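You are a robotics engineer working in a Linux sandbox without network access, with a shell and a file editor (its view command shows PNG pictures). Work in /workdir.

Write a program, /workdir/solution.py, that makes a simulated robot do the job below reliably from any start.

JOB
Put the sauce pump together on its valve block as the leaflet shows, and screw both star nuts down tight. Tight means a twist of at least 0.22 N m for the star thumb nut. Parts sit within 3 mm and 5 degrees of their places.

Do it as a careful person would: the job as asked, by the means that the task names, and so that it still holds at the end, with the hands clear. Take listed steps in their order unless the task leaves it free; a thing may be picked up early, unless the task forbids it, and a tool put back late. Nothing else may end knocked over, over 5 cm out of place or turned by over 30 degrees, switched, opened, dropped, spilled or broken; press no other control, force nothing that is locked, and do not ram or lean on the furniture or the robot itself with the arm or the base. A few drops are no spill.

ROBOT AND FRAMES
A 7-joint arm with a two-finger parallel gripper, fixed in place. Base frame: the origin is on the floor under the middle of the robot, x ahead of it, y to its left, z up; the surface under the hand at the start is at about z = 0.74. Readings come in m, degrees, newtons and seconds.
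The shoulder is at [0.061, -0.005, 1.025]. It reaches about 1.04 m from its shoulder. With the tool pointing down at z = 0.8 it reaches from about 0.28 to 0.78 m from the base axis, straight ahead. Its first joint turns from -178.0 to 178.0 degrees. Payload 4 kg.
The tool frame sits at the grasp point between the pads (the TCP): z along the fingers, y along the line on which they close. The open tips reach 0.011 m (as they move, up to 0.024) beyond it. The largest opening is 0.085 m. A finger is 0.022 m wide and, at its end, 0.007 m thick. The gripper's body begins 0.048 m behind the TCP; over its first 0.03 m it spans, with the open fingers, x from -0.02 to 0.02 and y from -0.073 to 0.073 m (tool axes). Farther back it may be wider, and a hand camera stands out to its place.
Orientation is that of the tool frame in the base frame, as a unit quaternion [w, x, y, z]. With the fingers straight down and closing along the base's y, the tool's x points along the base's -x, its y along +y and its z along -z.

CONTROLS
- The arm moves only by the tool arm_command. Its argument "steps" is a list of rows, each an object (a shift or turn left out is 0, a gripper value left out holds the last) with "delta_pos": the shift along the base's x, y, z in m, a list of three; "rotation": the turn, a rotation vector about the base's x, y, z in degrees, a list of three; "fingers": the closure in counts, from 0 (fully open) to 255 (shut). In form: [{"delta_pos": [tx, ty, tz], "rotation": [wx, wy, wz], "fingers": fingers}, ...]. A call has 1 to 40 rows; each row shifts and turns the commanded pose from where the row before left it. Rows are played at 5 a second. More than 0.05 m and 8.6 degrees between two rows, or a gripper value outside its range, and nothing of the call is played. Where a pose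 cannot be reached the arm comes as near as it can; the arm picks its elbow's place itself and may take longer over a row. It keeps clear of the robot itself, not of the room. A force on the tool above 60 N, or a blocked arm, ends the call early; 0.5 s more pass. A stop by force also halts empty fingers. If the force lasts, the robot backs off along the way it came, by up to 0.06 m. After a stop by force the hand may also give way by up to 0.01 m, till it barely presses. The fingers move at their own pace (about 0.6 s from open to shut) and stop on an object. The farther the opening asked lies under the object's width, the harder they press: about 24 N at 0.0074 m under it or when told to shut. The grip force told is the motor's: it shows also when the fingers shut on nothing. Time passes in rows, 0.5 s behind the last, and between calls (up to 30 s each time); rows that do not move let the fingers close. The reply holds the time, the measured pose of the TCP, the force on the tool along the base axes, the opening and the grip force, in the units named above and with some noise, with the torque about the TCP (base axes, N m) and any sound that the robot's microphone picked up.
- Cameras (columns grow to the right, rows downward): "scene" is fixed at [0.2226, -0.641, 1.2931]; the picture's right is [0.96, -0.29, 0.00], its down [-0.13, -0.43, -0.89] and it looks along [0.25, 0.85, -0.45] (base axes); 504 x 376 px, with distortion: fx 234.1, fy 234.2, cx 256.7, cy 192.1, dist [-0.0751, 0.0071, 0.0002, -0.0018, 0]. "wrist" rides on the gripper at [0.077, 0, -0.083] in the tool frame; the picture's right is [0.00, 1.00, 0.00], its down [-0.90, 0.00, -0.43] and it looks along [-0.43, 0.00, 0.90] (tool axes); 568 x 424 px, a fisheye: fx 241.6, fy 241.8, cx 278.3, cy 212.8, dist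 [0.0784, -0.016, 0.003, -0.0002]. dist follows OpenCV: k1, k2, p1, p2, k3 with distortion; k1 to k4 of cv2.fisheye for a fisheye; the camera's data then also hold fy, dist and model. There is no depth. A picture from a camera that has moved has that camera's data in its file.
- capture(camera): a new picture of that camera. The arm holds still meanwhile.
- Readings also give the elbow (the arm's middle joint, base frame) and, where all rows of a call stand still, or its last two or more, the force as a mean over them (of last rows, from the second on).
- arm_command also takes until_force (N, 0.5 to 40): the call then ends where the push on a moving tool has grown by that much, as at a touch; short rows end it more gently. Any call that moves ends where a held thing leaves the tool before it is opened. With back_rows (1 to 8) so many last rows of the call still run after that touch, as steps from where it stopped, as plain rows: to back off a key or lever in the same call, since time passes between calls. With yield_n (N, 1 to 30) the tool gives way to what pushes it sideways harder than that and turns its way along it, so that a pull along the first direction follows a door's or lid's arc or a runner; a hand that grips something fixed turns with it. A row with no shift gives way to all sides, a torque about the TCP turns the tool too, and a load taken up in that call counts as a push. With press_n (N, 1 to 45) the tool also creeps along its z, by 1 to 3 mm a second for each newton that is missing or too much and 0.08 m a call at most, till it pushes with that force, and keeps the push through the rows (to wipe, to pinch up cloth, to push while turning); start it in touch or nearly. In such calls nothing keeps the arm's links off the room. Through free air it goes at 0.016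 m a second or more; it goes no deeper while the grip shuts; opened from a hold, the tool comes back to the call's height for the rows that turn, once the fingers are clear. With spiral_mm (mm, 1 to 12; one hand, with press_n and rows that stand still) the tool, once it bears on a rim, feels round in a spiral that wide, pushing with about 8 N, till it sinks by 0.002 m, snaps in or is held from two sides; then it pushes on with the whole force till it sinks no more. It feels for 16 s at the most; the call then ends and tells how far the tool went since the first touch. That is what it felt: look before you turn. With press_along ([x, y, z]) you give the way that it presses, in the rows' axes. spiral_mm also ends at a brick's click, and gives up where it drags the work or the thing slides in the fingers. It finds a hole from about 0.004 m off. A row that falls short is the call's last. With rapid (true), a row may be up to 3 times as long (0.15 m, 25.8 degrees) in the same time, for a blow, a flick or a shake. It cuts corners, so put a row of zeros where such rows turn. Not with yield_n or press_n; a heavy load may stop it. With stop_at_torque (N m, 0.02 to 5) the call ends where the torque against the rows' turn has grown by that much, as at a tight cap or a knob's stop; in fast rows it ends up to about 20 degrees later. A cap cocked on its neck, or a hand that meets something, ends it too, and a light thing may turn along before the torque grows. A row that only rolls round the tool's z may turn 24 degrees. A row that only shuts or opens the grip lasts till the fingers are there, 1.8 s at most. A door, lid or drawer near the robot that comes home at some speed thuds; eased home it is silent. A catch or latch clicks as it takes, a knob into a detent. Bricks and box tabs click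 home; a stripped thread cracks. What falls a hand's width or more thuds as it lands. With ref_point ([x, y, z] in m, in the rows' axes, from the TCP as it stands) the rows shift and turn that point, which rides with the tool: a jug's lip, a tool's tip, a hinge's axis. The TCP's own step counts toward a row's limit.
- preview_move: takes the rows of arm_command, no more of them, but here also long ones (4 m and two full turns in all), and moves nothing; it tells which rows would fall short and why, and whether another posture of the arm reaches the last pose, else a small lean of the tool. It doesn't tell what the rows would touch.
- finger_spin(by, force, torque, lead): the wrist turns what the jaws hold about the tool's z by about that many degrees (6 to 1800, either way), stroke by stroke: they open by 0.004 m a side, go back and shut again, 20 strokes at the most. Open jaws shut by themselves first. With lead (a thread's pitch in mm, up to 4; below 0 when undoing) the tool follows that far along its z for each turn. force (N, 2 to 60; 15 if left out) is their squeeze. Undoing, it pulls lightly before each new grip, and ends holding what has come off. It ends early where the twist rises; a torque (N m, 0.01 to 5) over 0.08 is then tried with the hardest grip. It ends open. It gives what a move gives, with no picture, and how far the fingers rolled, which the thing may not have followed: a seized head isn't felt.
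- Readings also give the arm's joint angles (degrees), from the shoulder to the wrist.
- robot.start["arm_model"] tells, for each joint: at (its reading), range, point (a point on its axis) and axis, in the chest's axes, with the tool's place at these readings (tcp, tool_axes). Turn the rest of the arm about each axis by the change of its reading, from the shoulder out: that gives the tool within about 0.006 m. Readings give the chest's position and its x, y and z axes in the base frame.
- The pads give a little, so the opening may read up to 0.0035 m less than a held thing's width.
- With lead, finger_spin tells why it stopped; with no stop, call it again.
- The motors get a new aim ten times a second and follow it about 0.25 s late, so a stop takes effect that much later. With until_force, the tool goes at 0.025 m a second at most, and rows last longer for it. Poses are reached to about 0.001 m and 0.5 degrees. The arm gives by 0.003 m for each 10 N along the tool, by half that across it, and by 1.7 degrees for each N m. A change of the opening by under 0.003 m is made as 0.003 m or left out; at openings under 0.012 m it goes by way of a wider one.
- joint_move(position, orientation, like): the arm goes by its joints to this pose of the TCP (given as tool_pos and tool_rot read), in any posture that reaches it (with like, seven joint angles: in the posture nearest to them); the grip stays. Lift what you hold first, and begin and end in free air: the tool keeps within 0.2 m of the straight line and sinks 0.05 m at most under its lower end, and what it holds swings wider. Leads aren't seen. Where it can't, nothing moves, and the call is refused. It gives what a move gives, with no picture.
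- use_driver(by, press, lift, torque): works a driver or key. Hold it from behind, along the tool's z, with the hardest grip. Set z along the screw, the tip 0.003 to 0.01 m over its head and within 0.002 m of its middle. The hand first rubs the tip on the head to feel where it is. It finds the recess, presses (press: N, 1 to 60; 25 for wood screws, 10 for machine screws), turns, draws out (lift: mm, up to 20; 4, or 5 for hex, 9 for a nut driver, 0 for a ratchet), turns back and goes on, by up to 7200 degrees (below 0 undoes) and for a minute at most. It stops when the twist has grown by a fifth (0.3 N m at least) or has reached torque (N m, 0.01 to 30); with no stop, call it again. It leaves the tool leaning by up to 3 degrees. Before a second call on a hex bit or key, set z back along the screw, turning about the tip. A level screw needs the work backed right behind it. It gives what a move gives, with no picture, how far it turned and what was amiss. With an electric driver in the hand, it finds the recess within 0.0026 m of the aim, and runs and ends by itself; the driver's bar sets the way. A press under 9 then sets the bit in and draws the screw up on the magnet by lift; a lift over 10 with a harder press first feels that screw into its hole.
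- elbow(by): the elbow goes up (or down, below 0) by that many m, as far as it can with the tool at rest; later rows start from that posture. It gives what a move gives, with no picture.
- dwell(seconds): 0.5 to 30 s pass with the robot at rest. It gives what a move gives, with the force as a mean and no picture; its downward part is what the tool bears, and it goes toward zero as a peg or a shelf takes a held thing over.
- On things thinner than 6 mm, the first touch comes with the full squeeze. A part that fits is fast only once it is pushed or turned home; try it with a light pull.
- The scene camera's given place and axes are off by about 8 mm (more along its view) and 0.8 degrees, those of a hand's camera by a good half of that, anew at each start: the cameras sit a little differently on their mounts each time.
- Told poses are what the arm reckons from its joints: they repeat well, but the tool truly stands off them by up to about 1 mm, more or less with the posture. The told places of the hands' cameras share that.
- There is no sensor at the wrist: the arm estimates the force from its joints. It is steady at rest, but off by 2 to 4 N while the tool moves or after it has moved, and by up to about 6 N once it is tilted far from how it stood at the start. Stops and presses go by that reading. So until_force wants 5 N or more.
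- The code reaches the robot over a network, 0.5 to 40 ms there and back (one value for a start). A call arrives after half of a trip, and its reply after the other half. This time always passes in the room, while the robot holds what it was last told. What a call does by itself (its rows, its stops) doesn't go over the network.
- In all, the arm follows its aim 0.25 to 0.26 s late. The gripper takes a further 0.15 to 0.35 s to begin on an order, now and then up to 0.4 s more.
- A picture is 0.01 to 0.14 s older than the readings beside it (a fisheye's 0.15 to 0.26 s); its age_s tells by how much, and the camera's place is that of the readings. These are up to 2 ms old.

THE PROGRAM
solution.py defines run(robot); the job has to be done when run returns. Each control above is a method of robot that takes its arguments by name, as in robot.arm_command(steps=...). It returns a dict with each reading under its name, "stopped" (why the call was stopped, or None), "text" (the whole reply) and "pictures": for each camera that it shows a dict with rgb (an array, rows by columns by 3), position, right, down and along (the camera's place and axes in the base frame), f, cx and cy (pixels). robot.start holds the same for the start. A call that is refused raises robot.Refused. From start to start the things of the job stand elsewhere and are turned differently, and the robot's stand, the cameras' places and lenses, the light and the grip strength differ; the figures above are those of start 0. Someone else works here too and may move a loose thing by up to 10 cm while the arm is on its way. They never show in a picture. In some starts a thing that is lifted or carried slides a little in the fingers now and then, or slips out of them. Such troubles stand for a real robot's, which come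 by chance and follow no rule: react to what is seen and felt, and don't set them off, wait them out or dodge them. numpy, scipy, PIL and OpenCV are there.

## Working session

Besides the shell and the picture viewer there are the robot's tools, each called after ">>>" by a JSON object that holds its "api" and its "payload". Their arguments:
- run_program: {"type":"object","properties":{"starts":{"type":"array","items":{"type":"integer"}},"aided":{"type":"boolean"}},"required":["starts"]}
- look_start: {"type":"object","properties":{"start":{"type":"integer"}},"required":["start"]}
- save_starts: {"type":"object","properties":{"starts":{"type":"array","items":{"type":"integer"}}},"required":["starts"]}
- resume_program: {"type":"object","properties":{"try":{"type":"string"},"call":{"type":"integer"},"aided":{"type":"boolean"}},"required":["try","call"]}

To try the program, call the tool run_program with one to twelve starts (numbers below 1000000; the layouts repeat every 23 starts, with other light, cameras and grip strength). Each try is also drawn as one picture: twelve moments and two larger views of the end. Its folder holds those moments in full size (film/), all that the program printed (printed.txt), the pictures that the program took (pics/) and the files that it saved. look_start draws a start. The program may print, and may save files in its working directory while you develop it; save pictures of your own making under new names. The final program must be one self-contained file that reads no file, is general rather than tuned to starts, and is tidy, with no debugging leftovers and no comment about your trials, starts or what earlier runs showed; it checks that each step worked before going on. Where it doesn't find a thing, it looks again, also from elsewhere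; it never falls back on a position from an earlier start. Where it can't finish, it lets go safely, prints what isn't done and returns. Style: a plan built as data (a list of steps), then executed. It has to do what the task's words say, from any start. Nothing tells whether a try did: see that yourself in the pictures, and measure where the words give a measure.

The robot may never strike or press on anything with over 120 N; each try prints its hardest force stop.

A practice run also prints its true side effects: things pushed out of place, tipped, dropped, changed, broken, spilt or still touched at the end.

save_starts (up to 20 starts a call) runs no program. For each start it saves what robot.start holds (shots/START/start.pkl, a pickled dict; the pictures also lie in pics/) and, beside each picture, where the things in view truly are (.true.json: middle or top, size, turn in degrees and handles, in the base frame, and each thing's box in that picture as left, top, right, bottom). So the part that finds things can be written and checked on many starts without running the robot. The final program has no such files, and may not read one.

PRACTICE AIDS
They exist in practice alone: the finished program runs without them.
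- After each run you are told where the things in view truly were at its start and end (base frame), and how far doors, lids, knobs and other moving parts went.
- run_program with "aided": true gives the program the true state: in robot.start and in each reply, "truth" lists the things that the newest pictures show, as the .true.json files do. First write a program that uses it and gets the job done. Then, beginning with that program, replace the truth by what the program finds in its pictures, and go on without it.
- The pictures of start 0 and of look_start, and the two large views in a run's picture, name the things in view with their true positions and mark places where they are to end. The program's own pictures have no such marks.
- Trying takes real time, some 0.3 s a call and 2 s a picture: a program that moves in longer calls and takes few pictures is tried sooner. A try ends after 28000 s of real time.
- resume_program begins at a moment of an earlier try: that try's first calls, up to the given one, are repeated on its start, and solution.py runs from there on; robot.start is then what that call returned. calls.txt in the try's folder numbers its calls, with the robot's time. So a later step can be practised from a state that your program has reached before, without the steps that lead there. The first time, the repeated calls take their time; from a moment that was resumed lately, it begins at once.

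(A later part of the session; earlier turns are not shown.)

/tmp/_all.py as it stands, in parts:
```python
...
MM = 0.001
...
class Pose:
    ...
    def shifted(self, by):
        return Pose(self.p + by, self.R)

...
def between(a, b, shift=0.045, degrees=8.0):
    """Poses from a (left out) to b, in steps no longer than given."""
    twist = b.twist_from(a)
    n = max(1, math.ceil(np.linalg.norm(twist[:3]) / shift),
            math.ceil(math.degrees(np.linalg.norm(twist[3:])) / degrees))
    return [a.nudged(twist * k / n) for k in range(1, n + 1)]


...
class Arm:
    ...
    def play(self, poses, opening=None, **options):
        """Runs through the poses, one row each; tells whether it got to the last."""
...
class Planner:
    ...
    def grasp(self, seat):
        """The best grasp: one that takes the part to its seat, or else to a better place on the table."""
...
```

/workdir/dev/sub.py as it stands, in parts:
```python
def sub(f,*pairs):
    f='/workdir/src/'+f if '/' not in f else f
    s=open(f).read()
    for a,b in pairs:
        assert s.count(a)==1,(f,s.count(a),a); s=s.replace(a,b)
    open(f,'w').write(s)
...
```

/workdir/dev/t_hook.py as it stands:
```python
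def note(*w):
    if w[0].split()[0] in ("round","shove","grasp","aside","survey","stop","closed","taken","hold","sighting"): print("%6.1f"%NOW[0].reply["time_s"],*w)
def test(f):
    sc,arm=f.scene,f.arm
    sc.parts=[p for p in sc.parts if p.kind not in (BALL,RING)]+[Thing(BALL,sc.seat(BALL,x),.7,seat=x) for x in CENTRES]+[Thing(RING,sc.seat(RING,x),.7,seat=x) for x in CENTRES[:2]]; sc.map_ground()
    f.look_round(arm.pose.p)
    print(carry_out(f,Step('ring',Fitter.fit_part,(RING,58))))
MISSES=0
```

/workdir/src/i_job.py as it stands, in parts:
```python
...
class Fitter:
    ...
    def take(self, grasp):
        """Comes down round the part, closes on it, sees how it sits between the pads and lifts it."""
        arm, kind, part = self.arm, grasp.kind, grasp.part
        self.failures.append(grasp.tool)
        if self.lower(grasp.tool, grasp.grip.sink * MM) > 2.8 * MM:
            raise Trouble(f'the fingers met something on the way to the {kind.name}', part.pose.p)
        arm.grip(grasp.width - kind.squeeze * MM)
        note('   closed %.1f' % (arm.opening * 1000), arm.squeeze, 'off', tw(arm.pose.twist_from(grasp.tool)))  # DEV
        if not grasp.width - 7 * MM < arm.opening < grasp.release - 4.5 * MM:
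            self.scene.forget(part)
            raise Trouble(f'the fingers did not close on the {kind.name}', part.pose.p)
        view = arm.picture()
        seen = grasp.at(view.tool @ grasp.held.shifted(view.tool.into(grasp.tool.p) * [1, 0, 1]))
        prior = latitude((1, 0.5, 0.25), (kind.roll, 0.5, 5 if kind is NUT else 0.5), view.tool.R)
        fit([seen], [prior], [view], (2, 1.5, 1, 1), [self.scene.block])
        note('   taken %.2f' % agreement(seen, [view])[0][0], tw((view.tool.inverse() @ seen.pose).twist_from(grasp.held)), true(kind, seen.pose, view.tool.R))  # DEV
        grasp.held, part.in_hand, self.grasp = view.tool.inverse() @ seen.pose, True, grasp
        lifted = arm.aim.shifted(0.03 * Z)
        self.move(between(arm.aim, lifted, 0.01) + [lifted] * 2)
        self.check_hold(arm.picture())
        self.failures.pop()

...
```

>>> {"api": "resume_program", "payload": {"try": "058_start137", "call": 163}}

```text
start 137: the program ran to its end; ended at 277 s after 3 calls; force stops 0; side effects: pump seal is still touched; picture: runs/060_start137/film.png
truly, at the start (base frame, m): valve ball middle [0.502, 0.356, 0.751], turned -135.0 degrees; seal ring middle [0.543, 0.645, 0.76], turned 90.0 degrees; pump cylinder middle [0.408, 0.373, 0.775], turned -64.0 degrees; piston middle [0.63, -0.197, 0.784], turned 179.0 degrees; valve ball middle [0.542, 0.423, 0.751], turned -2.0 degrees; seal ring middle [0.543, 0.57, 0.76], turned 90.0 degrees; pump cylinder middle [0.508, 0.749, 0.775], turned -60.0 degrees; piston middle [0.395, -0.043, 0.784], turned -45.0 degrees; valve ball middle [0.735, 0.595, 0.751], turned -117.0 degrees; seal ring middle [0.543, 0.495, 0.76], turned 90.0 degrees; pump cylinder middle [0.698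, 0.192, 0.775], turned -14.0 degrees; piston middle [0.571, -0.028, 0.792], turned -110.0 degrees; yoke bar middle [0.486, 0.195, 0.752], turned -51.0 degrees; star thumb nut middle [0.526, -0.174, 0.755], turned -164.0 degrees; star thumb nut middle [0.488, -0.035, 0.758], turned -91.0 degrees; piston drain board middle [0.589, -0.01, 0.75], turned -84.0 degrees
truly, at the end (base frame, m): seal ring middle [0.564, 0.499, 0.763], turned 60.0 degrees; pump cylinder middle [0.408, 0.373, 0.775], turned -64.0 degrees; piston middle [0.63, -0.197, 0.784], turned 179.0 degrees; seal ring middle [0.595, 0.27, 0.795], turned 70.0 degrees; pump cylinder middle [0.508, 0.749, 0.775], turned -60.0 degrees; piston middle [0.395, -0.043, 0.784], turned -45.0 degrees; seal ring middle [0.594, 0.211, 0.795], turned 48.0 degrees; pump cylinder middle [0.698, 0.192, 0.775], turned -14.0 degrees; piston middle [0.571, -0.028, 0.792], turned -110.0 degrees; yoke bar middle [0.486, 0.195, 0.752], turned -51.0 degrees; star thumb nut middle [0.526, -0.174, 0.755], turned -164.0 degrees; star thumb nut middle [0.488, -0.035, 0.758], turned -91.0 degrees; seal drain board middle [0.555, 0.571, 0.749], turned -90.0 degrees
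open 0.0391 34.4 [0.5655 0.4972 0.7746]
open 0.0288 3.0 [-1.0, 0.6, -0.9] stopped in row 6: the held thing left the tool; the commanded pose is now the measured one
```

```bash
cd /workdir && python3 - <<'E'
import sys; sys.path.insert(0,'dev')
from sub import sub
sub('src/i_job.py',
("""        lifted = arm.aim.shifted(0.03 * Z)
""","""        lifted = arm.aim.shifted(0.03 * Z)
        if arm.opening > grasp.width + 5.5 * MM:      # a hooked ring gives as it comes free, which feels like a loss
            arm.play(between(arm.aim, arm.aim.shifted(0.016 * Z), 2 * MM))
"""))
E
python3 dev/mkres3.py 137 dev/t_hook.py; awk 'length>120' src/*.py | grep -v DEV
```

```text
(no output)
```

>>> {"api": "resume_program", "payload": {"try": "051_start137", "call": 131}}

```text
start 137: the program ran to its end; ended at 258 s after 25 calls; force stops 0; side effects: none; picture: runs/061_start137/film.png
truly, at the start (base frame, m): valve ball middle [0.502, 0.356, 0.751], turned -135.0 degrees; seal ring middle [0.543, 0.645, 0.76], turned 90.0 degrees; pump cylinder middle [0.408, 0.373, 0.775], turned -64.0 degrees; piston middle [0.63, -0.197, 0.784], turned 179.0 degrees; valve ball middle [0.542, 0.423, 0.751], turned -2.0 degrees; seal ring middle [0.543, 0.57, 0.76], turned 90.0 degrees; pump cylinder middle [0.508, 0.749, 0.775], turned -60.0 degrees; piston middle [0.395, -0.043, 0.784], turned -45.0 degrees; valve ball middle [0.735, 0.595, 0.751], turned -117.0 degrees; seal ring middle [0.543, 0.495, 0.76], turned 90.0 degrees; pump cylinder middle [0.698, 0.192, 0.775], turned -14.0 degrees; piston middle [0.571, -0.028, 0.792], turned -110.0 degrees; yoke bar middle [0.486, 0.195, 0.752], turned -51.0 degrees; star thumb nut middle [0.526, -0.174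, 0.755], turned -164.0 degrees; star thumb nut middle [0.488, -0.035, 0.758], turned -91.0 degrees; piston drain board middle [0.589, -0.01, 0.75], turned -84.0 degrees
truly, at the end (base frame, m): seal ring middle [0.595, 0.327, 0.795], turned 81.0 degrees; pump cylinder middle [0.408, 0.373, 0.775], turned -64.0 degrees; piston middle [0.63, -0.197, 0.784], turned 179.0 degrees; valve ball middle [0.594, 0.271, 0.781], turned -18.0 degrees; seal ring middle [0.595, 0.27, 0.795], turned 70.0 degrees; pump cylinder middle [0.508, 0.749, 0.775], turned -60.0 degrees; piston middle [0.395, -0.043, 0.784], turned -45.0 degrees; valve ball middle [0.596, 0.328, 0.781], turned -116.0 degrees; seal ring middle [0.594, 0.211, 0.795], turned 48.0 degrees; pump cylinder middle [0.698, 0.192, 0.775], turned -14.0 degrees; piston middle [0.571, -0.028, 0.792], turned -110.0 degrees; yoke bar middle [0.486, 0.195, 0.752], turned -51.0 degrees; star thumb nut middle [0.526, -0.174, 0.755], turned -164.0 degrees; star thumb nut middle [0.488, -0.035, 0.758], turned -91.0 degrees; seal drain board middle [0.555, 0.57, 0.749], turned -90.0 degrees; leaflet middle [0.908, 0.174, 0.873], turned -84.0 degrees
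 233.4    sighting 0.00 532 0.7 -0.2 -0.7/0.0 0.1 -0.0 | 
 233.4 round [553.6 439.9 850.8] bar 0.86 tilt 3 cylinder 0.70 tilt 0 ring 0.92 tilt 19 lacking 0
 233.4 grasp seal ring [566.4 500.5 755.6] tilt 19 cost 12.1 slant 5 grip 1 open 49
 238.7 grasp seal ring [566.3 500.3 755.8] tilt 18 cost 10.2 slant 5 grip 0 open 49
 245.6    closed 38.9 32.9 off 0.7 0.2 -0.0/0.1 0.4 0.2 |
 245.6    taken 0.37 -0.6 -0.4 -0.6/-0.0 -1.2 0.2 | 
 248.6    hold 0.93 0.2 0.3 2.4/0.0 -0.2 -0.3 | 0.93 1.6 0.3 0.1/0.0 1.7 -0.4 | A 
 252.9    hold 0.86 0.4 0.2 -0.8/-0.0 -0.1 -0.4 | 0.86 0.7 0.2 -1.3/0.0 -0.0 -0.4 | A 
 258.0    sighting 0.90 434 0.5 -0.4 0.5/-0.0 -0.0 0.0 | 
True
```

```bash
cd /workdir && python3 dev/final.py && cp solution.py dev/final_v4.py && grep -n -i "DEV\b\|note(\|truth\|open(\|pickle\|start [0-9]\|run [0-9]" solution.py; wc -l solution.py; awk 'length>120' solution.py | head; diff dev/final_v3.py solution.py
```

```text
unused def run
unused arg flanks eye
unused arg flanks step
unused arg edges step
unused arg edges step
undefined set()
2054 lines
2053 solution.py
1058c1058
<             if near is not None and cue.props and 0.15 < part.score < 0.6:
---
>             if near is not None and cue.props and 0.15 < part.score < (0.9 if kind is RING else 0.6):
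1061c1061
<                 part = leaning if leaning.score > 0.6 else part
---
>                 part = leaning if leaning.score > max(0.6, part.score + 0.03) else part
1454a1455,1456
>         if not grasp.kind.squeeze:      # on a soft part, the fingers can finish closing as it rises
>             swept = min(swept, 6)
1502a1505
>         on_board = (specks[:, 2] - self.scene.ground.gap(specks, -4 * MM)).max() > TABLE + 6 * MM
1505c1508
<             slides = np.arange(0.02, 0.11, 0.01)[:, None] * way
---
>             slides = np.arange(0.02, 0.035 if on_board else 0.11, 0.01)[:, None] * way      # a board may come along
1738c1741
<         for _ in range(5):
---
>         for _ in range(4):
1748c1751,1752
<         raise Trouble(f'the {part.kind.name} did not stay in place', part.pose.p)
---
>         self.watch(part, self.look(stand, grasp.opening))
>         return grasp
1757c1761
<         if not -7 * MM < arm.opening - grasp.width < 5.5 * MM:
---
>         if not grasp.width - 7 * MM < arm.opening < grasp.release - 4.5 * MM:
1765a1770,1771
>         if arm.opening > grasp.width + 5.5 * MM:      # a hooked ring gives as it comes free, which feels like a loss
>             arm.play(between(arm.aim, arm.aim.shifted(0.016 * Z), 2 * MM))
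```

>>> {"api": "run_program", "payload": {"starts": [140,141,142,143,144,145,146]}}

```text
start 140: the program ran to its end; ended at 854 s after 356 calls; force stops 0; side effects: none; picture: runs/062_start140/film.png
truly, at the start (base frame, m): valve ball middle [0.484, 0.168, 0.751], turned -87.0 degrees; pump cylinder middle [0.439, 0.229, 0.775], turned 9.0 degrees; piston middle [0.725, 0.148, 0.784], turned 76.0 degrees; valve ball middle [0.371, 0.391, 0.751], turned 122.0 degrees; seal ring middle [0.526, 0.446, 0.76], turned 92.0 degrees; pump cylinder middle [0.694, 0.256, 0.775], turned -91.0 degrees; piston middle [0.442, 0.091, 0.784], turned -27.0 degrees; valve ball middle [0.42, 0.53, 0.759], turned -137.0 degrees; seal ring middle [0.528, 0.371, 0.76], turned 92.0 degrees; pump cylinder middle [0.673, 0.073, 0.775], turned 72.0 degrees; piston middle [0.703, -0.023, 0.784], turned -39.0 degrees; yoke bar middle [0.584, -0.227, 0.765], turned 91.0 degrees; star thumb nut middle [0.434, 0.017, 0.75], turned 119.0 degrees; star thumb nut middle [0.846, -0.169, 0.75], turned 106.0 degrees
truly, at the end (base frame, m): pump cylinder middle [0.595, 0.063, 0.833], turned -20.0 degrees; piston middle [0.595, 0.179, 0.843], turned 76.0 degrees; pump cylinder middle [0.595, 0.121, 0.833], turned -106.0 degrees; piston middle [0.595, 0.063, 0.842], turned -26.0 degrees; pump cylinder middle [0.595, 0.179, 0.833], turned 57.0 degrees; piston middle [0.596, 0.121, 0.842], turned -23.0 degrees; yoke bar middle [0.596, 0.12, 0.875], turned 90.0 degrees; star thumb nut middle [0.595, 0.012, 0.892], turned 42.0 degrees; star thumb nut middle [0.595, 0.228, 0.892], turned 130.0 degrees; seal drain board middle [0.538, 0.447, 0.749], turned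 -88.0 degrees; leaflet middle [0.889, 0.129, 0.873], turned -80.0 degrees
The pump is put together and both nuts are tight.

start 141: the program ran to its end; ended at 939 s after 394 calls; force stops 0; side effects: none; picture: runs/062_start141/film.png
truly, at the start (base frame, m): valve ball middle [0.373, 0.362, 0.751], turned -48.0 degrees; seal ring middle [0.443, 0.595, 0.76], turned 90.0 degrees; pump cylinder middle [0.669, 0.402, 0.775], turned -129.0 degrees; piston middle [0.569, 0.265, 0.784], turned 85.0 degrees; valve ball middle [0.304, 0.522, 0.751], turned 71.0 degrees; seal ring middle [0.443, 0.52, 0.76], turned 90.0 degrees; pump cylinder middle [0.347, 0.299, 0.775], turned 144.0 degrees; piston middle [0.619, 0.231, 0.784], turned -174.0 degrees; valve ball middle [0.286, 0.29, 0.751], turned -159.0 degrees; seal ring middle [0.443, 0.445, 0.76], turned 90.0 degrees; pump cylinder middle [0.378, 0.212, 0.775], turned 120.0 degrees; piston middle [0.269, 0.002, 0.784], turned -113.0 degrees; yoke bar middle [0.598, -0.166, 0.762], turned -1.0 degrees; star thumb nut middle [0.446, 0.248, 0.75], turned 31.0 degrees; star thumb nut middle [0.339, 0.017, 0.758], turned -60.0 degrees; seal drain board middle [0.455, 0.52, 0.749], turned -90.0 degrees
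truly, at the end (base frame, m): pump cylinder middle [0.495, 0.279, 0.833], turned -100.0 degrees; piston middle [0.494, 0.221, 0.842], turned 85.0 degrees; pump cylinder middle [0.495, 0.163, 0.833], turned 114.0 degrees; piston middle [0.495, 0.163, 0.842], turned -175.0 degrees; pump cylinder middle [0.495, 0.221, 0.833], turned 121.0 degrees; piston middle [0.495, 0.279, 0.843], turned -83.0 degrees; yoke bar middle [0.495, 0.22, 0.875], turned 90.0 degrees; star thumb nut middle [0.495, 0.328, 0.892], turned 5.0 degrees; star thumb nut middle [0.495, 0.112, 0.892], turned -123.0 degrees; seal drain board middle [0.455, 0.52, 0.749], turned -90.0 degrees; leaflet middle [0.787, 0.143, 0.873], turned -91.0 degrees
fit the yoke bar at 0 mm along the block: the yoke bar left the fingers
fit the yoke bar at 0 mm along the block: the yoke bar left the fingers
The pump is put together and both nuts are tight.

start 142: the program ran to its end; ended at 978 s after 376 calls; force stops 0; side effects: none; picture: runs/062_start142/film.png
truly, at the start (base frame, m): valve ball middle [0.365, 0.495, 0.751], turned 92.0 degrees; seal ring middle [0.621, 0.541, 0.76], turned 68.0 degrees; pump cylinder middle [0.739, 0.227, 0.775], turned -58.0 degrees; piston middle [0.392, -0.168, 0.751], turned -100.0 degrees; valve ball middle [0.381, 0.324, 0.751], turned -108.0 degrees; seal ring middle [0.593, 0.471, 0.76], turned 68.0 degrees; pump cylinder middle [0.495, 0.156, 0.775], turned -67.0 degrees; piston middle [0.719, -0.171, 0.792], turned 128.0 degrees; valve ball middle [0.455, 0.215, 0.751], turned -111.0 degrees; seal ring middle [0.564, 0.402, 0.76], turned 68.0 degrees; pump cylinder middle [0.502, 0.04, 0.775], turned -133.0 degrees; piston middle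 [0.408, -0.023, 0.784], turned -19.0 degrees; yoke bar middle [0.624, -0.058, 0.751], turned 171.0 degrees; star thumb nut middle [0.62, -0.245, 0.758], turned 172.0 degrees; star thumb nut middle [0.437, 0.131, 0.75], turned 83.0 degrees
truly, at the end (base frame, m): pump cylinder middle [0.596, 0.179, 0.833], turned -43.0 degrees; piston middle [0.596, 0.179, 0.843], turned 25.0 degrees; pump cylinder middle [0.595, 0.121, 0.833], turned -66.0 degrees; piston middle [0.595, 0.121, 0.842], turned 158.0 degrees; pump cylinder middle [0.596, 0.063, 0.833], turned -133.0 degrees; piston middle [0.596, 0.063, 0.842], turned -3.0 degrees; yoke bar middle [0.596, 0.12, 0.875], turned 90.0 degrees; star thumb nut middle [0.595, 0.012, 0.892], turned 111.0 degrees; star thumb nut middle [0.595, 0.228, 0.892], turned 104.0 degrees; seal drain board middle [0.604, 0.466, 0.749], turned -112.0 degrees; leaflet middle [0.909, 0.13, 0.873], turned -87.0 degrees
The pump is put together and both nuts are tight.

start 143: the program ran to its end; ended at 846 s after 339 calls; force stops 0; side effects: none; picture: runs/062_start143/film.png
truly, at the start (base frame, m): valve ball middle [0.801, 0.438, 0.751], turned -139.0 degrees; seal ring middle [0.543, 0.445, 0.76], turned 90.0 degrees; pump cylinder middle [0.665, 0.398, 0.783], turned -16.0 degrees; piston middle [0.459, 0.129, 0.784], turned 159.0 degrees; valve ball middle [0.684, 0.187, 0.751], turned 81.0 degrees; seal ring middle [0.543, 0.37, 0.76], turned 90.0 degrees; pump cylinder middle [0.759, 0.203, 0.775], turned -147.0 degrees; piston middle [0.381, 0.011, 0.784], turned 67.0 degrees; valve ball middle [0.479, -0.019, 0.751], turned -139.0 degrees; seal ring middle [0.543, 0.295, 0.76], turned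 90.0 degrees; pump cylinder middle [0.38, 0.401, 0.775], turned -125.0 degrees; piston middle [0.694, 0.133, 0.784], turned -121.0 degrees; yoke bar middle [0.55, -0.104, 0.752], turned -171.0 degrees; star thumb nut middle [0.449, -0.285, 0.758], turned 149.0 degrees; star thumb nut middle [0.526, -0.386, 0.758], turned -79.0 degrees
truly, at the end (base frame, m): pump cylinder middle [0.595, 0.069, 0.833], turned -76.0 degrees; piston middle [0.595, 0.069, 0.843], turned 145.0 degrees; pump cylinder middle [0.595, 0.128, 0.833], turned 154.0 degrees; piston middle [0.596, 0.127, 0.843], turned 81.0 degrees; pump cylinder middle [0.595, 0.011, 0.833], turned -171.0 degrees; piston middle [0.595, 0.011, 0.842], turned -117.0 degrees; yoke bar middle [0.595, 0.071, 0.875], turned -90.0 degrees; star thumb nut middle [0.595, 0.178, 0.892], turned -129.0 degrees; star thumb nut middle [0.595, -0.038, 0.892], turned -130.0 degrees; seal drain board middle [0.555, 0.37, 0.749], turned -90.0 degrees; leaflet middle [0.906, 0.132, 0.873], turned -91.0 degrees
truly, parts that move: white mailer left inner wall turns from 90 (shut) to 0 (open) degrees: 0 at the start, 0 to 0 on the way, 0 at the end
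The pump is put together and both nuts are tight.

start 144: the program ran to its end; ended at 994 s after 388 calls; force stops 0; side effects: none; picture: runs/062_start144/film.png
truly, at the start (base frame, m): valve ball middle [0.536, 0.155, 0.751], turned -136.0 degrees; seal ring middle [0.593, 0.495, 0.76], turned 90.0 degrees; pump cylinder middle [0.426, 0.294, 0.775], turned 122.0 degrees; piston middle [0.458, -0.193, 0.792], turned -34.0 degrees; valve ball middle [0.603, 0.125, 0.751], turned -95.0 degrees; seal ring middle [0.593, 0.42, 0.76], turned 90.0 degrees; pump cylinder middle [0.779, 0.412, 0.775], turned -170.0 degrees; piston middle [0.738, 0.043, 0.784], turned 22.0 degrees; valve ball middle [0.586, 0.602, 0.751], turned 22.0 degrees; seal ring middle [0.593, 0.345, 0.76], turned 90.0 degrees; pump cylinder middle [0.738, 0.144, 0.775], turned -53.0 degrees; piston middle [0.543, 0.007, 0.751], turned 21.0 degrees; yoke bar middle [0.551, -0.267, 0.763], turned -94.0 degrees; star thumb nut middle [0.736, -0.022, 0.75], turned -166.0 degrees; star thumb nut middle [0.694, -0.223, 0.758], turned -93.0 degrees
truly, at the end (base frame, m): pump cylinder middle [0.645, 0.063, 0.833], turned 90.0 degrees; piston middle [0.645, 0.063, 0.842], turned -4.0 degrees; pump cylinder middle [0.646, 0.178, 0.833], turned -109.0 degrees; piston middle [0.645, 0.121, 0.842], turned 37.0 degrees; pump cylinder middle [0.645, 0.121, 0.833], turned 8.0 degrees; piston middle [0.646, 0.178, 0.842], turned -79.0 degrees; yoke bar middle [0.645, 0.12, 0.875], turned -90.0 degrees; star thumb nut middle [0.645, 0.228, 0.892], turned -149.0 degrees; star thumb nut middle [0.645, 0.012, 0.892], turned -156.0 degrees; seal drain board middle [0.605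, 0.42, 0.749], turned -90.0 degrees; leaflet middle [0.914, 0.133, 0.873], turned -82.0 degrees
fit the pump cylinder at 0 mm along the block: the pump cylinder is no longer where it was
The pump is put together and both nuts are tight.

start 145: the program ran to its end; ended at 989 s after 393 calls; force stops 0; side effects: none; picture: runs/062_start145/film.png
truly, at the start (base frame, m): valve ball middle [0.723, -0.394, 0.751], turned -179.0 degrees; seal ring middle [0.59, -0.447, 0.76], turned 7.0 degrees; pump cylinder middle [0.576, -0.265, 0.76], turned 174.0 degrees; piston middle [0.174, -0.56, 0.784], turned 166.0 degrees; valve ball middle [0.474, -0.415, 0.759], turned 173.0 degrees; seal ring middle [0.515, -0.455, 0.76], turned 7.0 degrees; pump cylinder middle [0.374, -0.476, 0.779], turned 108.0 degrees; piston middle [-0.179, -0.655, 0.784], turned 139.0 degrees; valve ball middle [0.336, -0.383, 0.751], turned -120.0 degrees; seal ring middle [0.441, -0.464, 0.76], turned 7.0 degrees; pump cylinder middle [0.441, -0.655, 0.759], turned 9.0 degrees; piston middle [-0.185, -0.271, 0.784], turned 54.0 degrees; yoke bar middle [0.147, -0.346, 0.751], turned -175.0 degrees; star thumb nut middle [0.079, -0.583, 0.75], turned 102.0 degrees; star thumb nut middle [0.131, -0.432, 0.75], turned -77.0 degrees; piston drain board middle [-0.08, -0.455, 0.75], turned -180.0 degrees
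truly, at the end (base frame, m): pump cylinder middle [0.278, -0.495, 0.833], turned 61.0 degrees; piston middle [0.22, -0.496, 0.842], turned 166.0 degrees; pump cylinder middle [0.163, -0.495, 0.833], turned 103.0 degrees; piston middle [0.279, -0.495, 0.842], turned -176.0 degrees; pump cylinder middle [0.22, -0.495, 0.833], turned -165.0 degrees; piston middle [0.163, -0.495, 0.842], turned 113.0 degrees; yoke bar middle [0.22, -0.496, 0.875], turned 180.0 degrees; star thumb nut middle [0.112, -0.495, 0.892], turned 23.0 degrees; star thumb nut middle [0.328, -0.495, 0.892], turned -154.0 degrees; seal drain board middle [0.517, -0.467, 0.749], turned -173.0 degrees; leaflet middle [0.157, -0.788, 0.873], turned -179.0 degrees
The pump is put together and both nuts are tight.

start 146: the program ran to its end; ended at 957 s after 385 calls; force stops 0; side effects: none; picture: runs/062_start146/film.png
truly, at the start (base frame, m): valve ball middle [0.429, 0.188, 0.751], turned -100.0 degrees; seal ring middle [0.493, 0.545, 0.76], turned 90.0 degrees; pump cylinder middle [0.562, 0.666, 0.775], turned 29.0 degrees; piston middle [0.377, 0.212, 0.784], turned 42.0 degrees; seal ring middle [0.493, 0.47, 0.76], turned 90.0 degrees; pump cylinder middle [0.747, 0.5, 0.775], turned -52.0 degrees; piston middle [0.485, -0.083, 0.792], turned -33.0 degrees; valve ball middle [0.691, 0.248, 0.751], turned 137.0 degrees; seal ring middle [0.493, 0.395, 0.76], turned 90.0 degrees; pump cylinder middle [0.341, 0.341, 0.775], turned -80.0 degrees; piston middle [0.68, -0.013, 0.784], turned 37.0 degrees; yoke bar middle [0.385, -0.233, 0.762], turned 163.0 degrees; star thumb nut middle [0.679, 0.133, 0.75], turned -157.0 degrees; star thumb nut middle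 [0.351, 0.028, 0.75], turned 179.0 degrees; seal drain board middle [0.505, 0.47, 0.749], turned -90.0 degrees
truly, at the end (base frame, m): pump cylinder middle [0.545, 0.17, 0.833], turned -61.0 degrees; piston middle [0.544, 0.17, 0.842], turned 21.0 degrees; pump cylinder middle [0.544, 0.228, 0.833], turned 15.0 degrees; piston middle [0.544, 0.229, 0.843], turned -136.0 degrees; pump cylinder middle [0.545, 0.112, 0.833], turned -120.0 degrees; piston middle [0.544, 0.113, 0.842], turned 52.0 degrees; yoke bar middle [0.545, 0.17, 0.875], turned -90.0 degrees; star thumb nut middle [0.545, 0.062, 0.892], turned 118.0 degrees; star thumb nut middle [0.545, 0.278, 0.892], turned -117.0 degrees; seal drain board middle [0.505, 0.47, 0.749], turned -90.0 degrees; leaflet middle [0.835, 0.17, 0.873], turned -93.0 degrees
fit the piston at 0 mm along the block: the piston left the fingers
The pump is put together and both nuts are tight.
```

View /workdir/runs/062_start141/film.png

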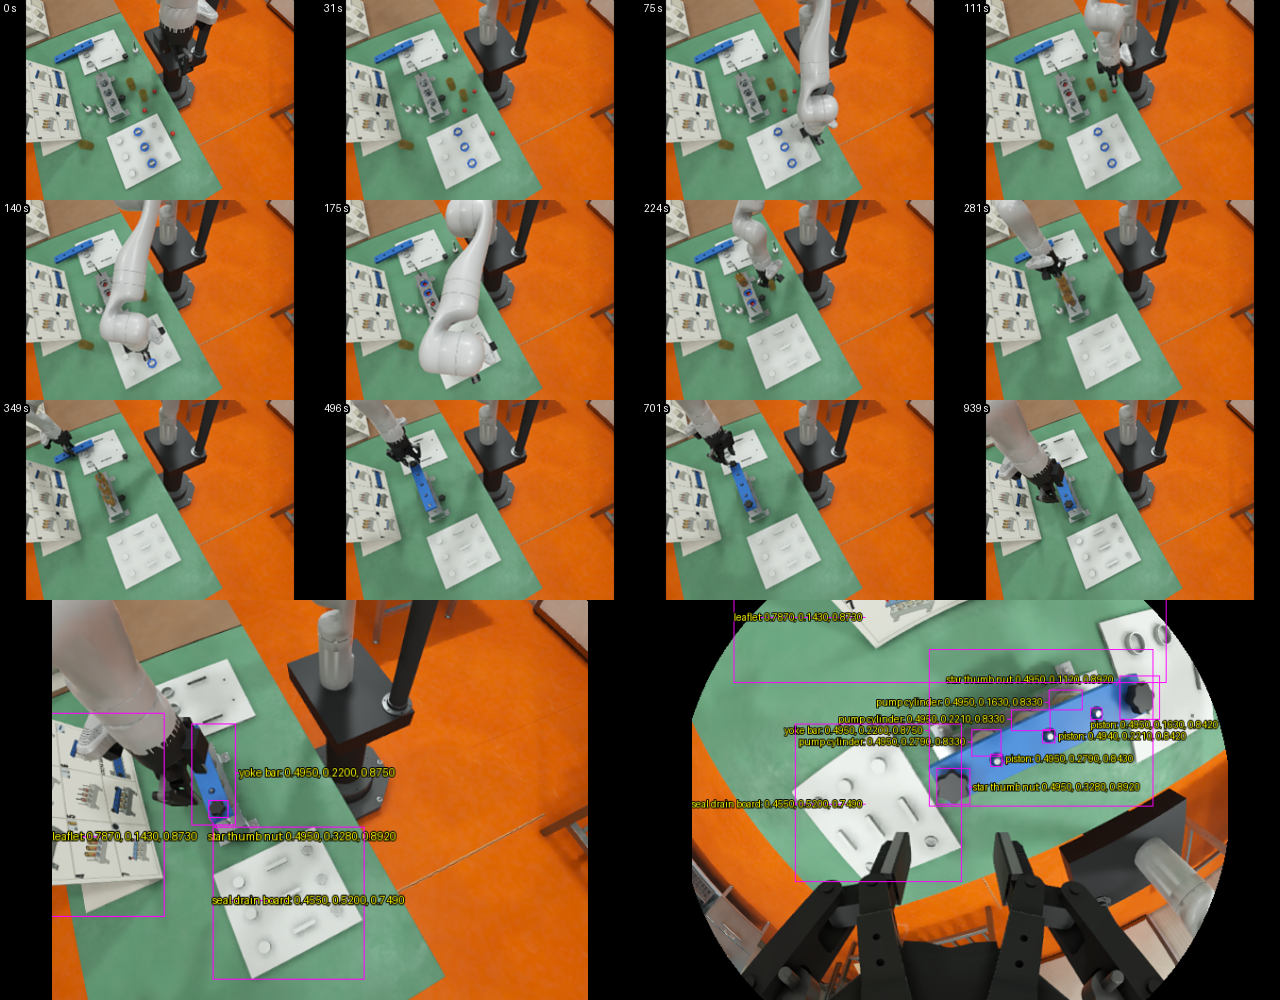

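>>> {"api": "run_program", "payload": {"starts": [147,148,149,150,151,152,153]}}

```text
start 147: the program ran to its end; ended at 966 s after 421 calls; force stops 0; side effects: none; picture: runs/063_start147/film.png
truly, at the start (base frame, m): valve ball middle [0.309, 0.279, 0.751], turned 47.0 degrees; seal ring middle [0.211, 0.557, 0.76], turned 135.0 degrees; pump cylinder middle [0.12, 0.425, 0.775], turned -16.0 degrees; piston middle [0.705, -0.054, 0.792], turned 156.0 degrees; valve ball middle [0.41, 0.714, 0.751], turned -129.0 degrees; seal ring middle [0.264, 0.504, 0.76], turned 135.0 degrees; pump cylinder middle [0.541, 0.416, 0.775], turned 19.0 degrees; piston middle [0.389, 0.249, 0.784], turned 23.0 degrees; valve ball middle [0.5, 0.505, 0.751], turned 29.0 degrees; seal ring middle [0.317, 0.451, 0.76], turned 135.0 degrees; pump cylinder middle [0.191, 0.635, 0.775], turned 90.0 degrees; piston middle [0.55, 0.058, 0.792], turned -124.0 degrees; yoke bar middle [0.641, 0.281, 0.759], turned -49.0 degrees; star thumb nut middle [0.828, 0.305, 0.75], turned 102.0 degrees; star thumb nut middle [0.894, 0.044, 0.75], turned -162.0 degrees; piston drain board middle [0.687, 0.088, 0.75], turned -47.0 degrees
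truly, at the end (base frame, m): piston middle [0.471, 0.371, 0.842], turned -136.0 degrees; piston middle [0.513, 0.33, 0.842], turned 24.0 degrees; pump cylinder middle [0.553, 0.289, 0.833], turned 58.0 degrees; piston middle [0.553, 0.289, 0.842], turned -94.0 degrees; yoke bar middle [0.513, 0.329, 0.875], turned -45.0 degrees; star thumb nut middle [0.589, 0.252, 0.892], turned 76.0 degrees; star thumb nut middle [0.436, 0.405, 0.892], turned -73.0 degrees; seal drain board middle [0.272, 0.513, 0.749], turned -45.0 degrees; leaflet middle [0.693, 0.574, 0.873], turned -45.0 degrees
fit the piston at -58 mm along the block: the piston left the fingers
fit the piston at 58 mm along the block: the piston left the fingers
The pump is put together and both nuts are tight.

start 148: the program ran to its end; ended at 889 s after 356 calls; force stops 0; side effects: none; picture: runs/063_start148/film.png
truly, at the start (base frame, m): seal ring middle [0.677, 0.409, 0.76], turned 91.0 degrees; pump cylinder middle [0.457, 0.436, 0.775], turned -56.0 degrees; piston middle [0.787, -0.104, 0.784], turned -66.0 degrees; valve ball middle [0.503, 0.037, 0.751], turned -16.0 degrees; seal ring middle [0.678, 0.334, 0.76], turned 91.0 degrees; pump cylinder middle [0.751, 0.105, 0.775], turned -31.0 degrees; piston middle [0.423, -0.035, 0.784], turned -88.0 degrees; valve ball middle [0.491, 0.369, 0.751], turned -140.0 degrees; seal ring middle [0.68, 0.259, 0.76], turned 91.0 degrees; pump cylinder middle [0.571, 0.007, 0.775], turned 28.0 degrees; piston middle [0.505, -0.109, 0.792], turned 35.0 degrees; yoke bar middle [0.6, -0.171, 0.764], turned -78.0 degrees; star thumb nut middle [0.769, -0.162, 0.75], turned -5.0 degrees; star thumb nut middle [0.425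, -0.174, 0.75], turned 26.0 degrees
truly, at the end (base frame, m): pump cylinder middle [0.644, 0.012, 0.833], turned -100.0 degrees; piston middle [0.644, 0.127, 0.843], turned -33.0 degrees; pump cylinder middle [0.644, 0.069, 0.833], turned -45.0 degrees; piston middle [0.644, 0.069, 0.842], turned -73.0 degrees; pump cylinder middle [0.645, 0.128, 0.833], turned 58.0 degrees; piston middle [0.644, 0.012, 0.842], turned 50.0 degrees; yoke bar middle [0.645, 0.07, 0.875], turned -90.0 degrees; star thumb nut middle [0.645, 0.178, 0.892], turned 45.0 degrees; star thumb nut middle [0.645, -0.038, 0.892], turned -45.0 degrees; seal drain board middle [0.691, 0.334, 0.749], turned -89.0 degrees; leaflet middle [0.938, 0.026, 0.873], turned -90.0 degrees
The pump is put together and both nuts are tight.

start 149: the program ran to its end; ended at 1099 s after 473 calls; force stops 0; side effects: none; picture: runs/063_start149/film.png
truly, at the start (base frame, m): seal ring middle [0.543, 0.495, 0.76], turned 90.0 degrees; pump cylinder middle [0.534, 0.1, 0.775], turned -170.0 degrees; piston middle [0.4, 0.049, 0.784], turned -116.0 degrees; valve ball middle [0.471, 0.019, 0.751], turned -90.0 degrees; seal ring middle [0.543, 0.42, 0.76], turned 90.0 degrees; pump cylinder middle [0.745, 0.52, 0.775], turned 64.0 degrees; piston middle [0.378, -0.165, 0.784], turned 12.0 degrees; valve ball middle [0.436, 0.386, 0.759], turned 126.0 degrees; seal ring middle [0.543, 0.345, 0.76], turned 90.0 degrees; pump cylinder middle [0.738, 0.256, 0.76], turned -162.0 degrees; piston middle [0.597, -0.392, 0.751], turned 0.0 degrees; yoke bar middle [0.54, -0.18, 0.765], turned -90.0 degrees; star thumb nut middle [0.679, 0.179, 0.75], turned 27.0 degrees; star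 thumb nut middle [0.76, -0.222, 0.75], turned -21.0 degrees
truly, at the end (base frame, m): pump cylinder middle [0.594, 0.062, 0.833], turned 143.0 degrees; piston middle [0.594, 0.12, 0.842], turned -105.0 degrees; pump cylinder middle [0.594, 0.12, 0.833], turned 2.0 degrees; piston middle [0.594, 0.062, 0.842], turned 42.0 degrees; pump cylinder middle [0.596, 0.178, 0.833], turned 135.0 degrees; piston middle [0.596, 0.178, 0.842], turned 13.0 degrees; yoke bar middle [0.595, 0.12, 0.875], turned -90.0 degrees; star thumb nut middle [0.595, 0.012, 0.892], turned -52.0 degrees; star thumb nut middle [0.595, 0.228, 0.892], turned 34.0 degrees; leaflet middle [0.858, 0.195, 0.873], turned -97.0 degrees; seal drain board middle [0.555, 0.42, 0.749], turned -90.0 degrees
fit the yoke bar at 0 mm along the block: the yoke bar left the fingers
The pump is put together and both nuts are tight.

start 150: the program ran to its end; ended at 1115 s after 448 calls; force stops 0; side effects: none; picture: runs/063_start150/film.png
truly, at the start (base frame, m): valve ball middle [0.615, 0.412, 0.759], turned -33.0 degrees; seal ring middle [0.519, 0.49, 0.76], turned 74.0 degrees; pump cylinder middle [0.636, 0.075, 0.775], turned 67.0 degrees; piston middle [0.652, -0.035, 0.784], turned 148.0 degrees; valve ball middle [0.452, 0.471, 0.759], turned 12.0 degrees; seal ring middle [0.499, 0.418, 0.76], turned 74.0 degrees; pump cylinder middle [0.573, 0.586, 0.759], turned -20.0 degrees; piston middle [0.405, -0.247, 0.792], turned -173.0 degrees; valve ball middle [0.657, 0.163, 0.751], turned -115.0 degrees; seal ring middle [0.479, 0.346, 0.76], turned 74.0 degrees; pump cylinder middle [0.428, 0.21, 0.775], turned -119.0 degrees; piston middle [0.497, -0.036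, 0.758], turned 172.0 degrees; yoke bar middle [0.401, 0.061, 0.747], turned 134.0 degrees; star thumb nut middle [0.574, -0.388, 0.755], turned 0.0 degrees; star thumb nut middle [0.332, -0.225, 0.75], turned -124.0 degrees; seal drain board middle [0.51, 0.415, 0.749], turned -106.0 degrees
truly, at the end (base frame, m): pump cylinder middle [0.545, 0.011, 0.833], turned 52.0 degrees; piston middle [0.545, 0.011, 0.842], turned 148.0 degrees; pump cylinder middle [0.546, 0.128, 0.833], turned 45.0 degrees; piston middle [0.545, 0.069, 0.842], turned -128.0 degrees; pump cylinder middle [0.545, 0.07, 0.833], turned -148.0 degrees; piston middle [0.547, 0.128, 0.842], turned 145.0 degrees; yoke bar middle [0.545, 0.07, 0.875], turned 90.0 degrees; star thumb nut middle [0.545, 0.178, 0.892], turned 135.0 degrees; star thumb nut middle [0.545, -0.038, 0.892], turned -156.0 degrees; seal drain board middle [0.511, 0.415, 0.749], turned -106.0 degrees; leaflet middle [0.834, -0.016, 0.873], turned -94.0 degrees
The pump is put together and both nuts are tight.

start 151: the program ran to its end; ended at 914 s after 373 calls; force stops 0; side effects: none; picture: runs/063_start151/film.png
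truly, at the start (base frame, m): valve ball middle [0.116, 0.604, 0.751], turned -26.0 degrees; seal ring middle [0.256, 0.63, 0.76], turned 134.0 degrees; pump cylinder middle [0.556, 0.407, 0.775], turned -110.0 degrees; piston middle [0.72, 0.24, 0.792], turned -43.0 degrees; valve ball middle [0.491, 0.503, 0.751], turned -170.0 degrees; seal ring middle [0.308, 0.576, 0.76], turned 134.0 degrees; pump cylinder middle [0.308, 0.736, 0.783], turned 132.0 degrees; piston middle [0.828, 0.206, 0.792], turned 48.0 degrees; valve ball middle [0.338, 0.369, 0.751], turned -66.0 degrees; seal ring middle [0.36, 0.522, 0.76], turned 134.0 degrees; pump cylinder middle [0.402, 0.249, 0.775], turned -53.0 degrees; piston middle [0.722, 0.082, 0.792], turned -38.0 degrees; yoke bar middle [0.81, -0.012, 0.753], turned -162.0 degrees; star thumb nut middle [0.438, 0.298, 0.75], turned 152.0 degrees; star thumb nut middle [0.473, 0.255, 0.75], turned -47.0 degrees
truly, at the end (base frame, m): piston middle [0.514, 0.329, 0.842], turned -28.0 degrees; piston middle [0.472, 0.369, 0.842], turned 33.0 degrees; piston middle [0.554, 0.287, 0.842], turned -9.0 degrees; yoke bar middle [0.512, 0.329, 0.875], turned -45.0 degrees; star thumb nut middle [0.436, 0.405, 0.892], turned -152.0 degrees; star thumb nut middle [0.589, 0.252, 0.892], turned -129.0 degrees; seal drain board middle [0.317, 0.584, 0.749], turned -46.0 degrees; leaflet middle [0.758, 0.547, 0.873], turned -44.0 degrees
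The pump is put together and both nuts are tight.

start 152: the program ran to its end; ended at 868 s after 341 calls; force stops 0; side effects: none; picture: runs/063_start152/film.png
truly, at the start (base frame, m): valve ball middle [0.405, 0.715, 0.751], turned -92.0 degrees; seal ring middle [0.211, 0.557, 0.76], turned 135.0 degrees; pump cylinder middle [0.162, 0.381, 0.775], turned -2.0 degrees; piston middle [0.573, -0.021, 0.784], turned 179.0 degrees; valve ball middle [0.26, 0.32, 0.751], turned 139.0 degrees; seal ring middle [0.264, 0.504, 0.76], turned 135.0 degrees; pump cylinder middle [0.337, 0.332, 0.775], turned 92.0 degrees; piston middle [0.554, 0.189, 0.784], turned 173.0 degrees; valve ball middle [0.308, 0.546, 0.759], turned -96.0 degrees; seal ring middle [0.317, 0.451, 0.76], turned 135.0 degrees; pump cylinder middle [0.542, 0.404, 0.775], turned -94.0 degrees; piston middle [0.595, 0.329, 0.784], turned 116.0 degrees; yoke bar middle [0.797, -0.038, 0.758], turned -90.0 degrees; star thumb nut middle [0.672, 0.315, 0.75], turned -106.0 degrees; star thumb nut middle [0.421, 0.233, 0.75], turned -125.0 degrees; piston drain board middle [0.697, 0.088, 0.75], turned -45.0 degrees
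truly, at the end (base frame, m): pump cylinder middle [0.472, 0.37, 0.833], turned -49.0 degrees; piston middle [0.555, 0.288, 0.842], turned -151.0 degrees; pump cylinder middle [0.555, 0.288, 0.833], turned 91.0 degrees; piston middle [0.514, 0.328, 0.842], turned -173.0 degrees; pump cylinder middle [0.513, 0.328, 0.833], turned -109.0 degrees; piston middle [0.472, 0.371, 0.842], turned 130.0 degrees; yoke bar middle [0.513, 0.329, 0.875], turned -45.0 degrees; star thumb nut middle [0.589, 0.252, 0.892], turned -174.0 degrees; star thumb nut middle [0.436, 0.405, 0.892], turned -105.0 degrees; seal drain board middle [0.272, 0.513, 0.749], turned -45.0 degrees; leaflet middle [0.694, 0.573, 0.873], turned -41.0 degrees
The pump is put together and both nuts are tight.

start 153: the program ran to its end; ended at 1101 s after 455 calls; force stops 0; side effects: none; picture: runs/063_start153/film.png
truly, at the start (base frame, m): valve ball middle [0.431, 0.158, 0.751], turned -157.0 degrees; seal ring middle [0.591, 0.301, 0.76], turned 89.0 degrees; pump cylinder middle [0.637, 0.07, 0.775], turned 22.0 degrees; piston middle [0.597, -0.041, 0.784], turned -88.0 degrees; valve ball middle [0.459, 0.074, 0.751], turned 4.0 degrees; seal ring middle [0.59, 0.226, 0.76], turned 89.0 degrees; pump cylinder middle [0.552, 0.033, 0.775], turned 106.0 degrees; piston middle [0.756, -0.235, 0.751], turned -67.0 degrees; valve ball middle [0.776, 0.275, 0.751], turned 115.0 degrees; seal ring middle [0.59, 0.151, 0.76], turned 89.0 degrees; pump cylinder middle [0.424, 0.318, 0.775], turned -97.0 degrees; piston middle [0.542, -0.257, 0.792], turned -154.0 degrees; yoke bar middle [0.473, -0.49, 0.758], turned 50.0 degrees; star thumb nut middle [0.46, -0.103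, 0.75], turned -68.0 degrees; star thumb nut middle [0.676, -0.477, 0.758], turned -80.0 degrees; seal drain board middle [0.602, 0.226, 0.749], turned -91.0 degrees
truly, at the end (base frame, m): pump cylinder middle [0.646, -0.022, 0.833], turned 7.0 degrees; piston middle [0.644, -0.08, 0.842], turned -73.0 degrees; pump cylinder middle [0.644, -0.08, 0.833], turned 92.0 degrees; piston middle [0.646, -0.022, 0.842], turned -53.0 degrees; pump cylinder middle [0.646, -0.138, 0.833], turned -158.0 degrees; piston middle [0.646, -0.139, 0.842], turned -140.0 degrees; yoke bar middle [0.645, -0.08, 0.875], turned 90.0 degrees; star thumb nut middle [0.645, -0.188, 0.892], turned -148.0 degrees; star thumb nut middle [0.645, 0.028, 0.892], turned 15.0 degrees; seal drain board middle [0.602, 0.226, 0.749], turned -91.0 degrees; leaflet middle [0.917, -0.169, 0.873], turned -94.0 degrees
fit the star thumb nut at 108 mm along the block: the star thumb nut left the fingers
fit the star thumb nut at 108 mm along the block: the star thumb nut left the fingers
The pump is put together and both nuts are tight.
```

```bash
cd /workdir; cmp solution.py dev/final_v4.py && echo same; python3 - <<'E'
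import cv2,glob,numpy as np
rows=[]
for s in (147,151):
    fs=sorted(glob.glob(f'runs/063_start{s}/film/*.png')); print([f.split('/')[-1] for f in fs])
    ims=[cv2.imread(f) for f in fs[-4:]]
    rows.append(np.hstack([cv2.resize(i,(480,360),interpolation=cv2.INTER_AREA) for i in ims[:3]]))
cv2.imwrite('view/a.png',np.vstack(rows))
E
```

```text
same
['00_0s.png', '01_31s.png', '02_89s.png', '03_117s.png', '04_148s.png', '05_191s.png', '06_250s.png', '07_318s.png', '08_394s.png', '09_488s.png', '10_737s.png', '11_966s.png']
['00_0s.png', '01_27s.png', '02_79s.png', '03_106s.png', '04_134s.png', '05_168s.png', '06_224s.png', '07_279s.png', '08_351s.png', '09_478s.png', '10_680s.png', '11_914s.png']
```

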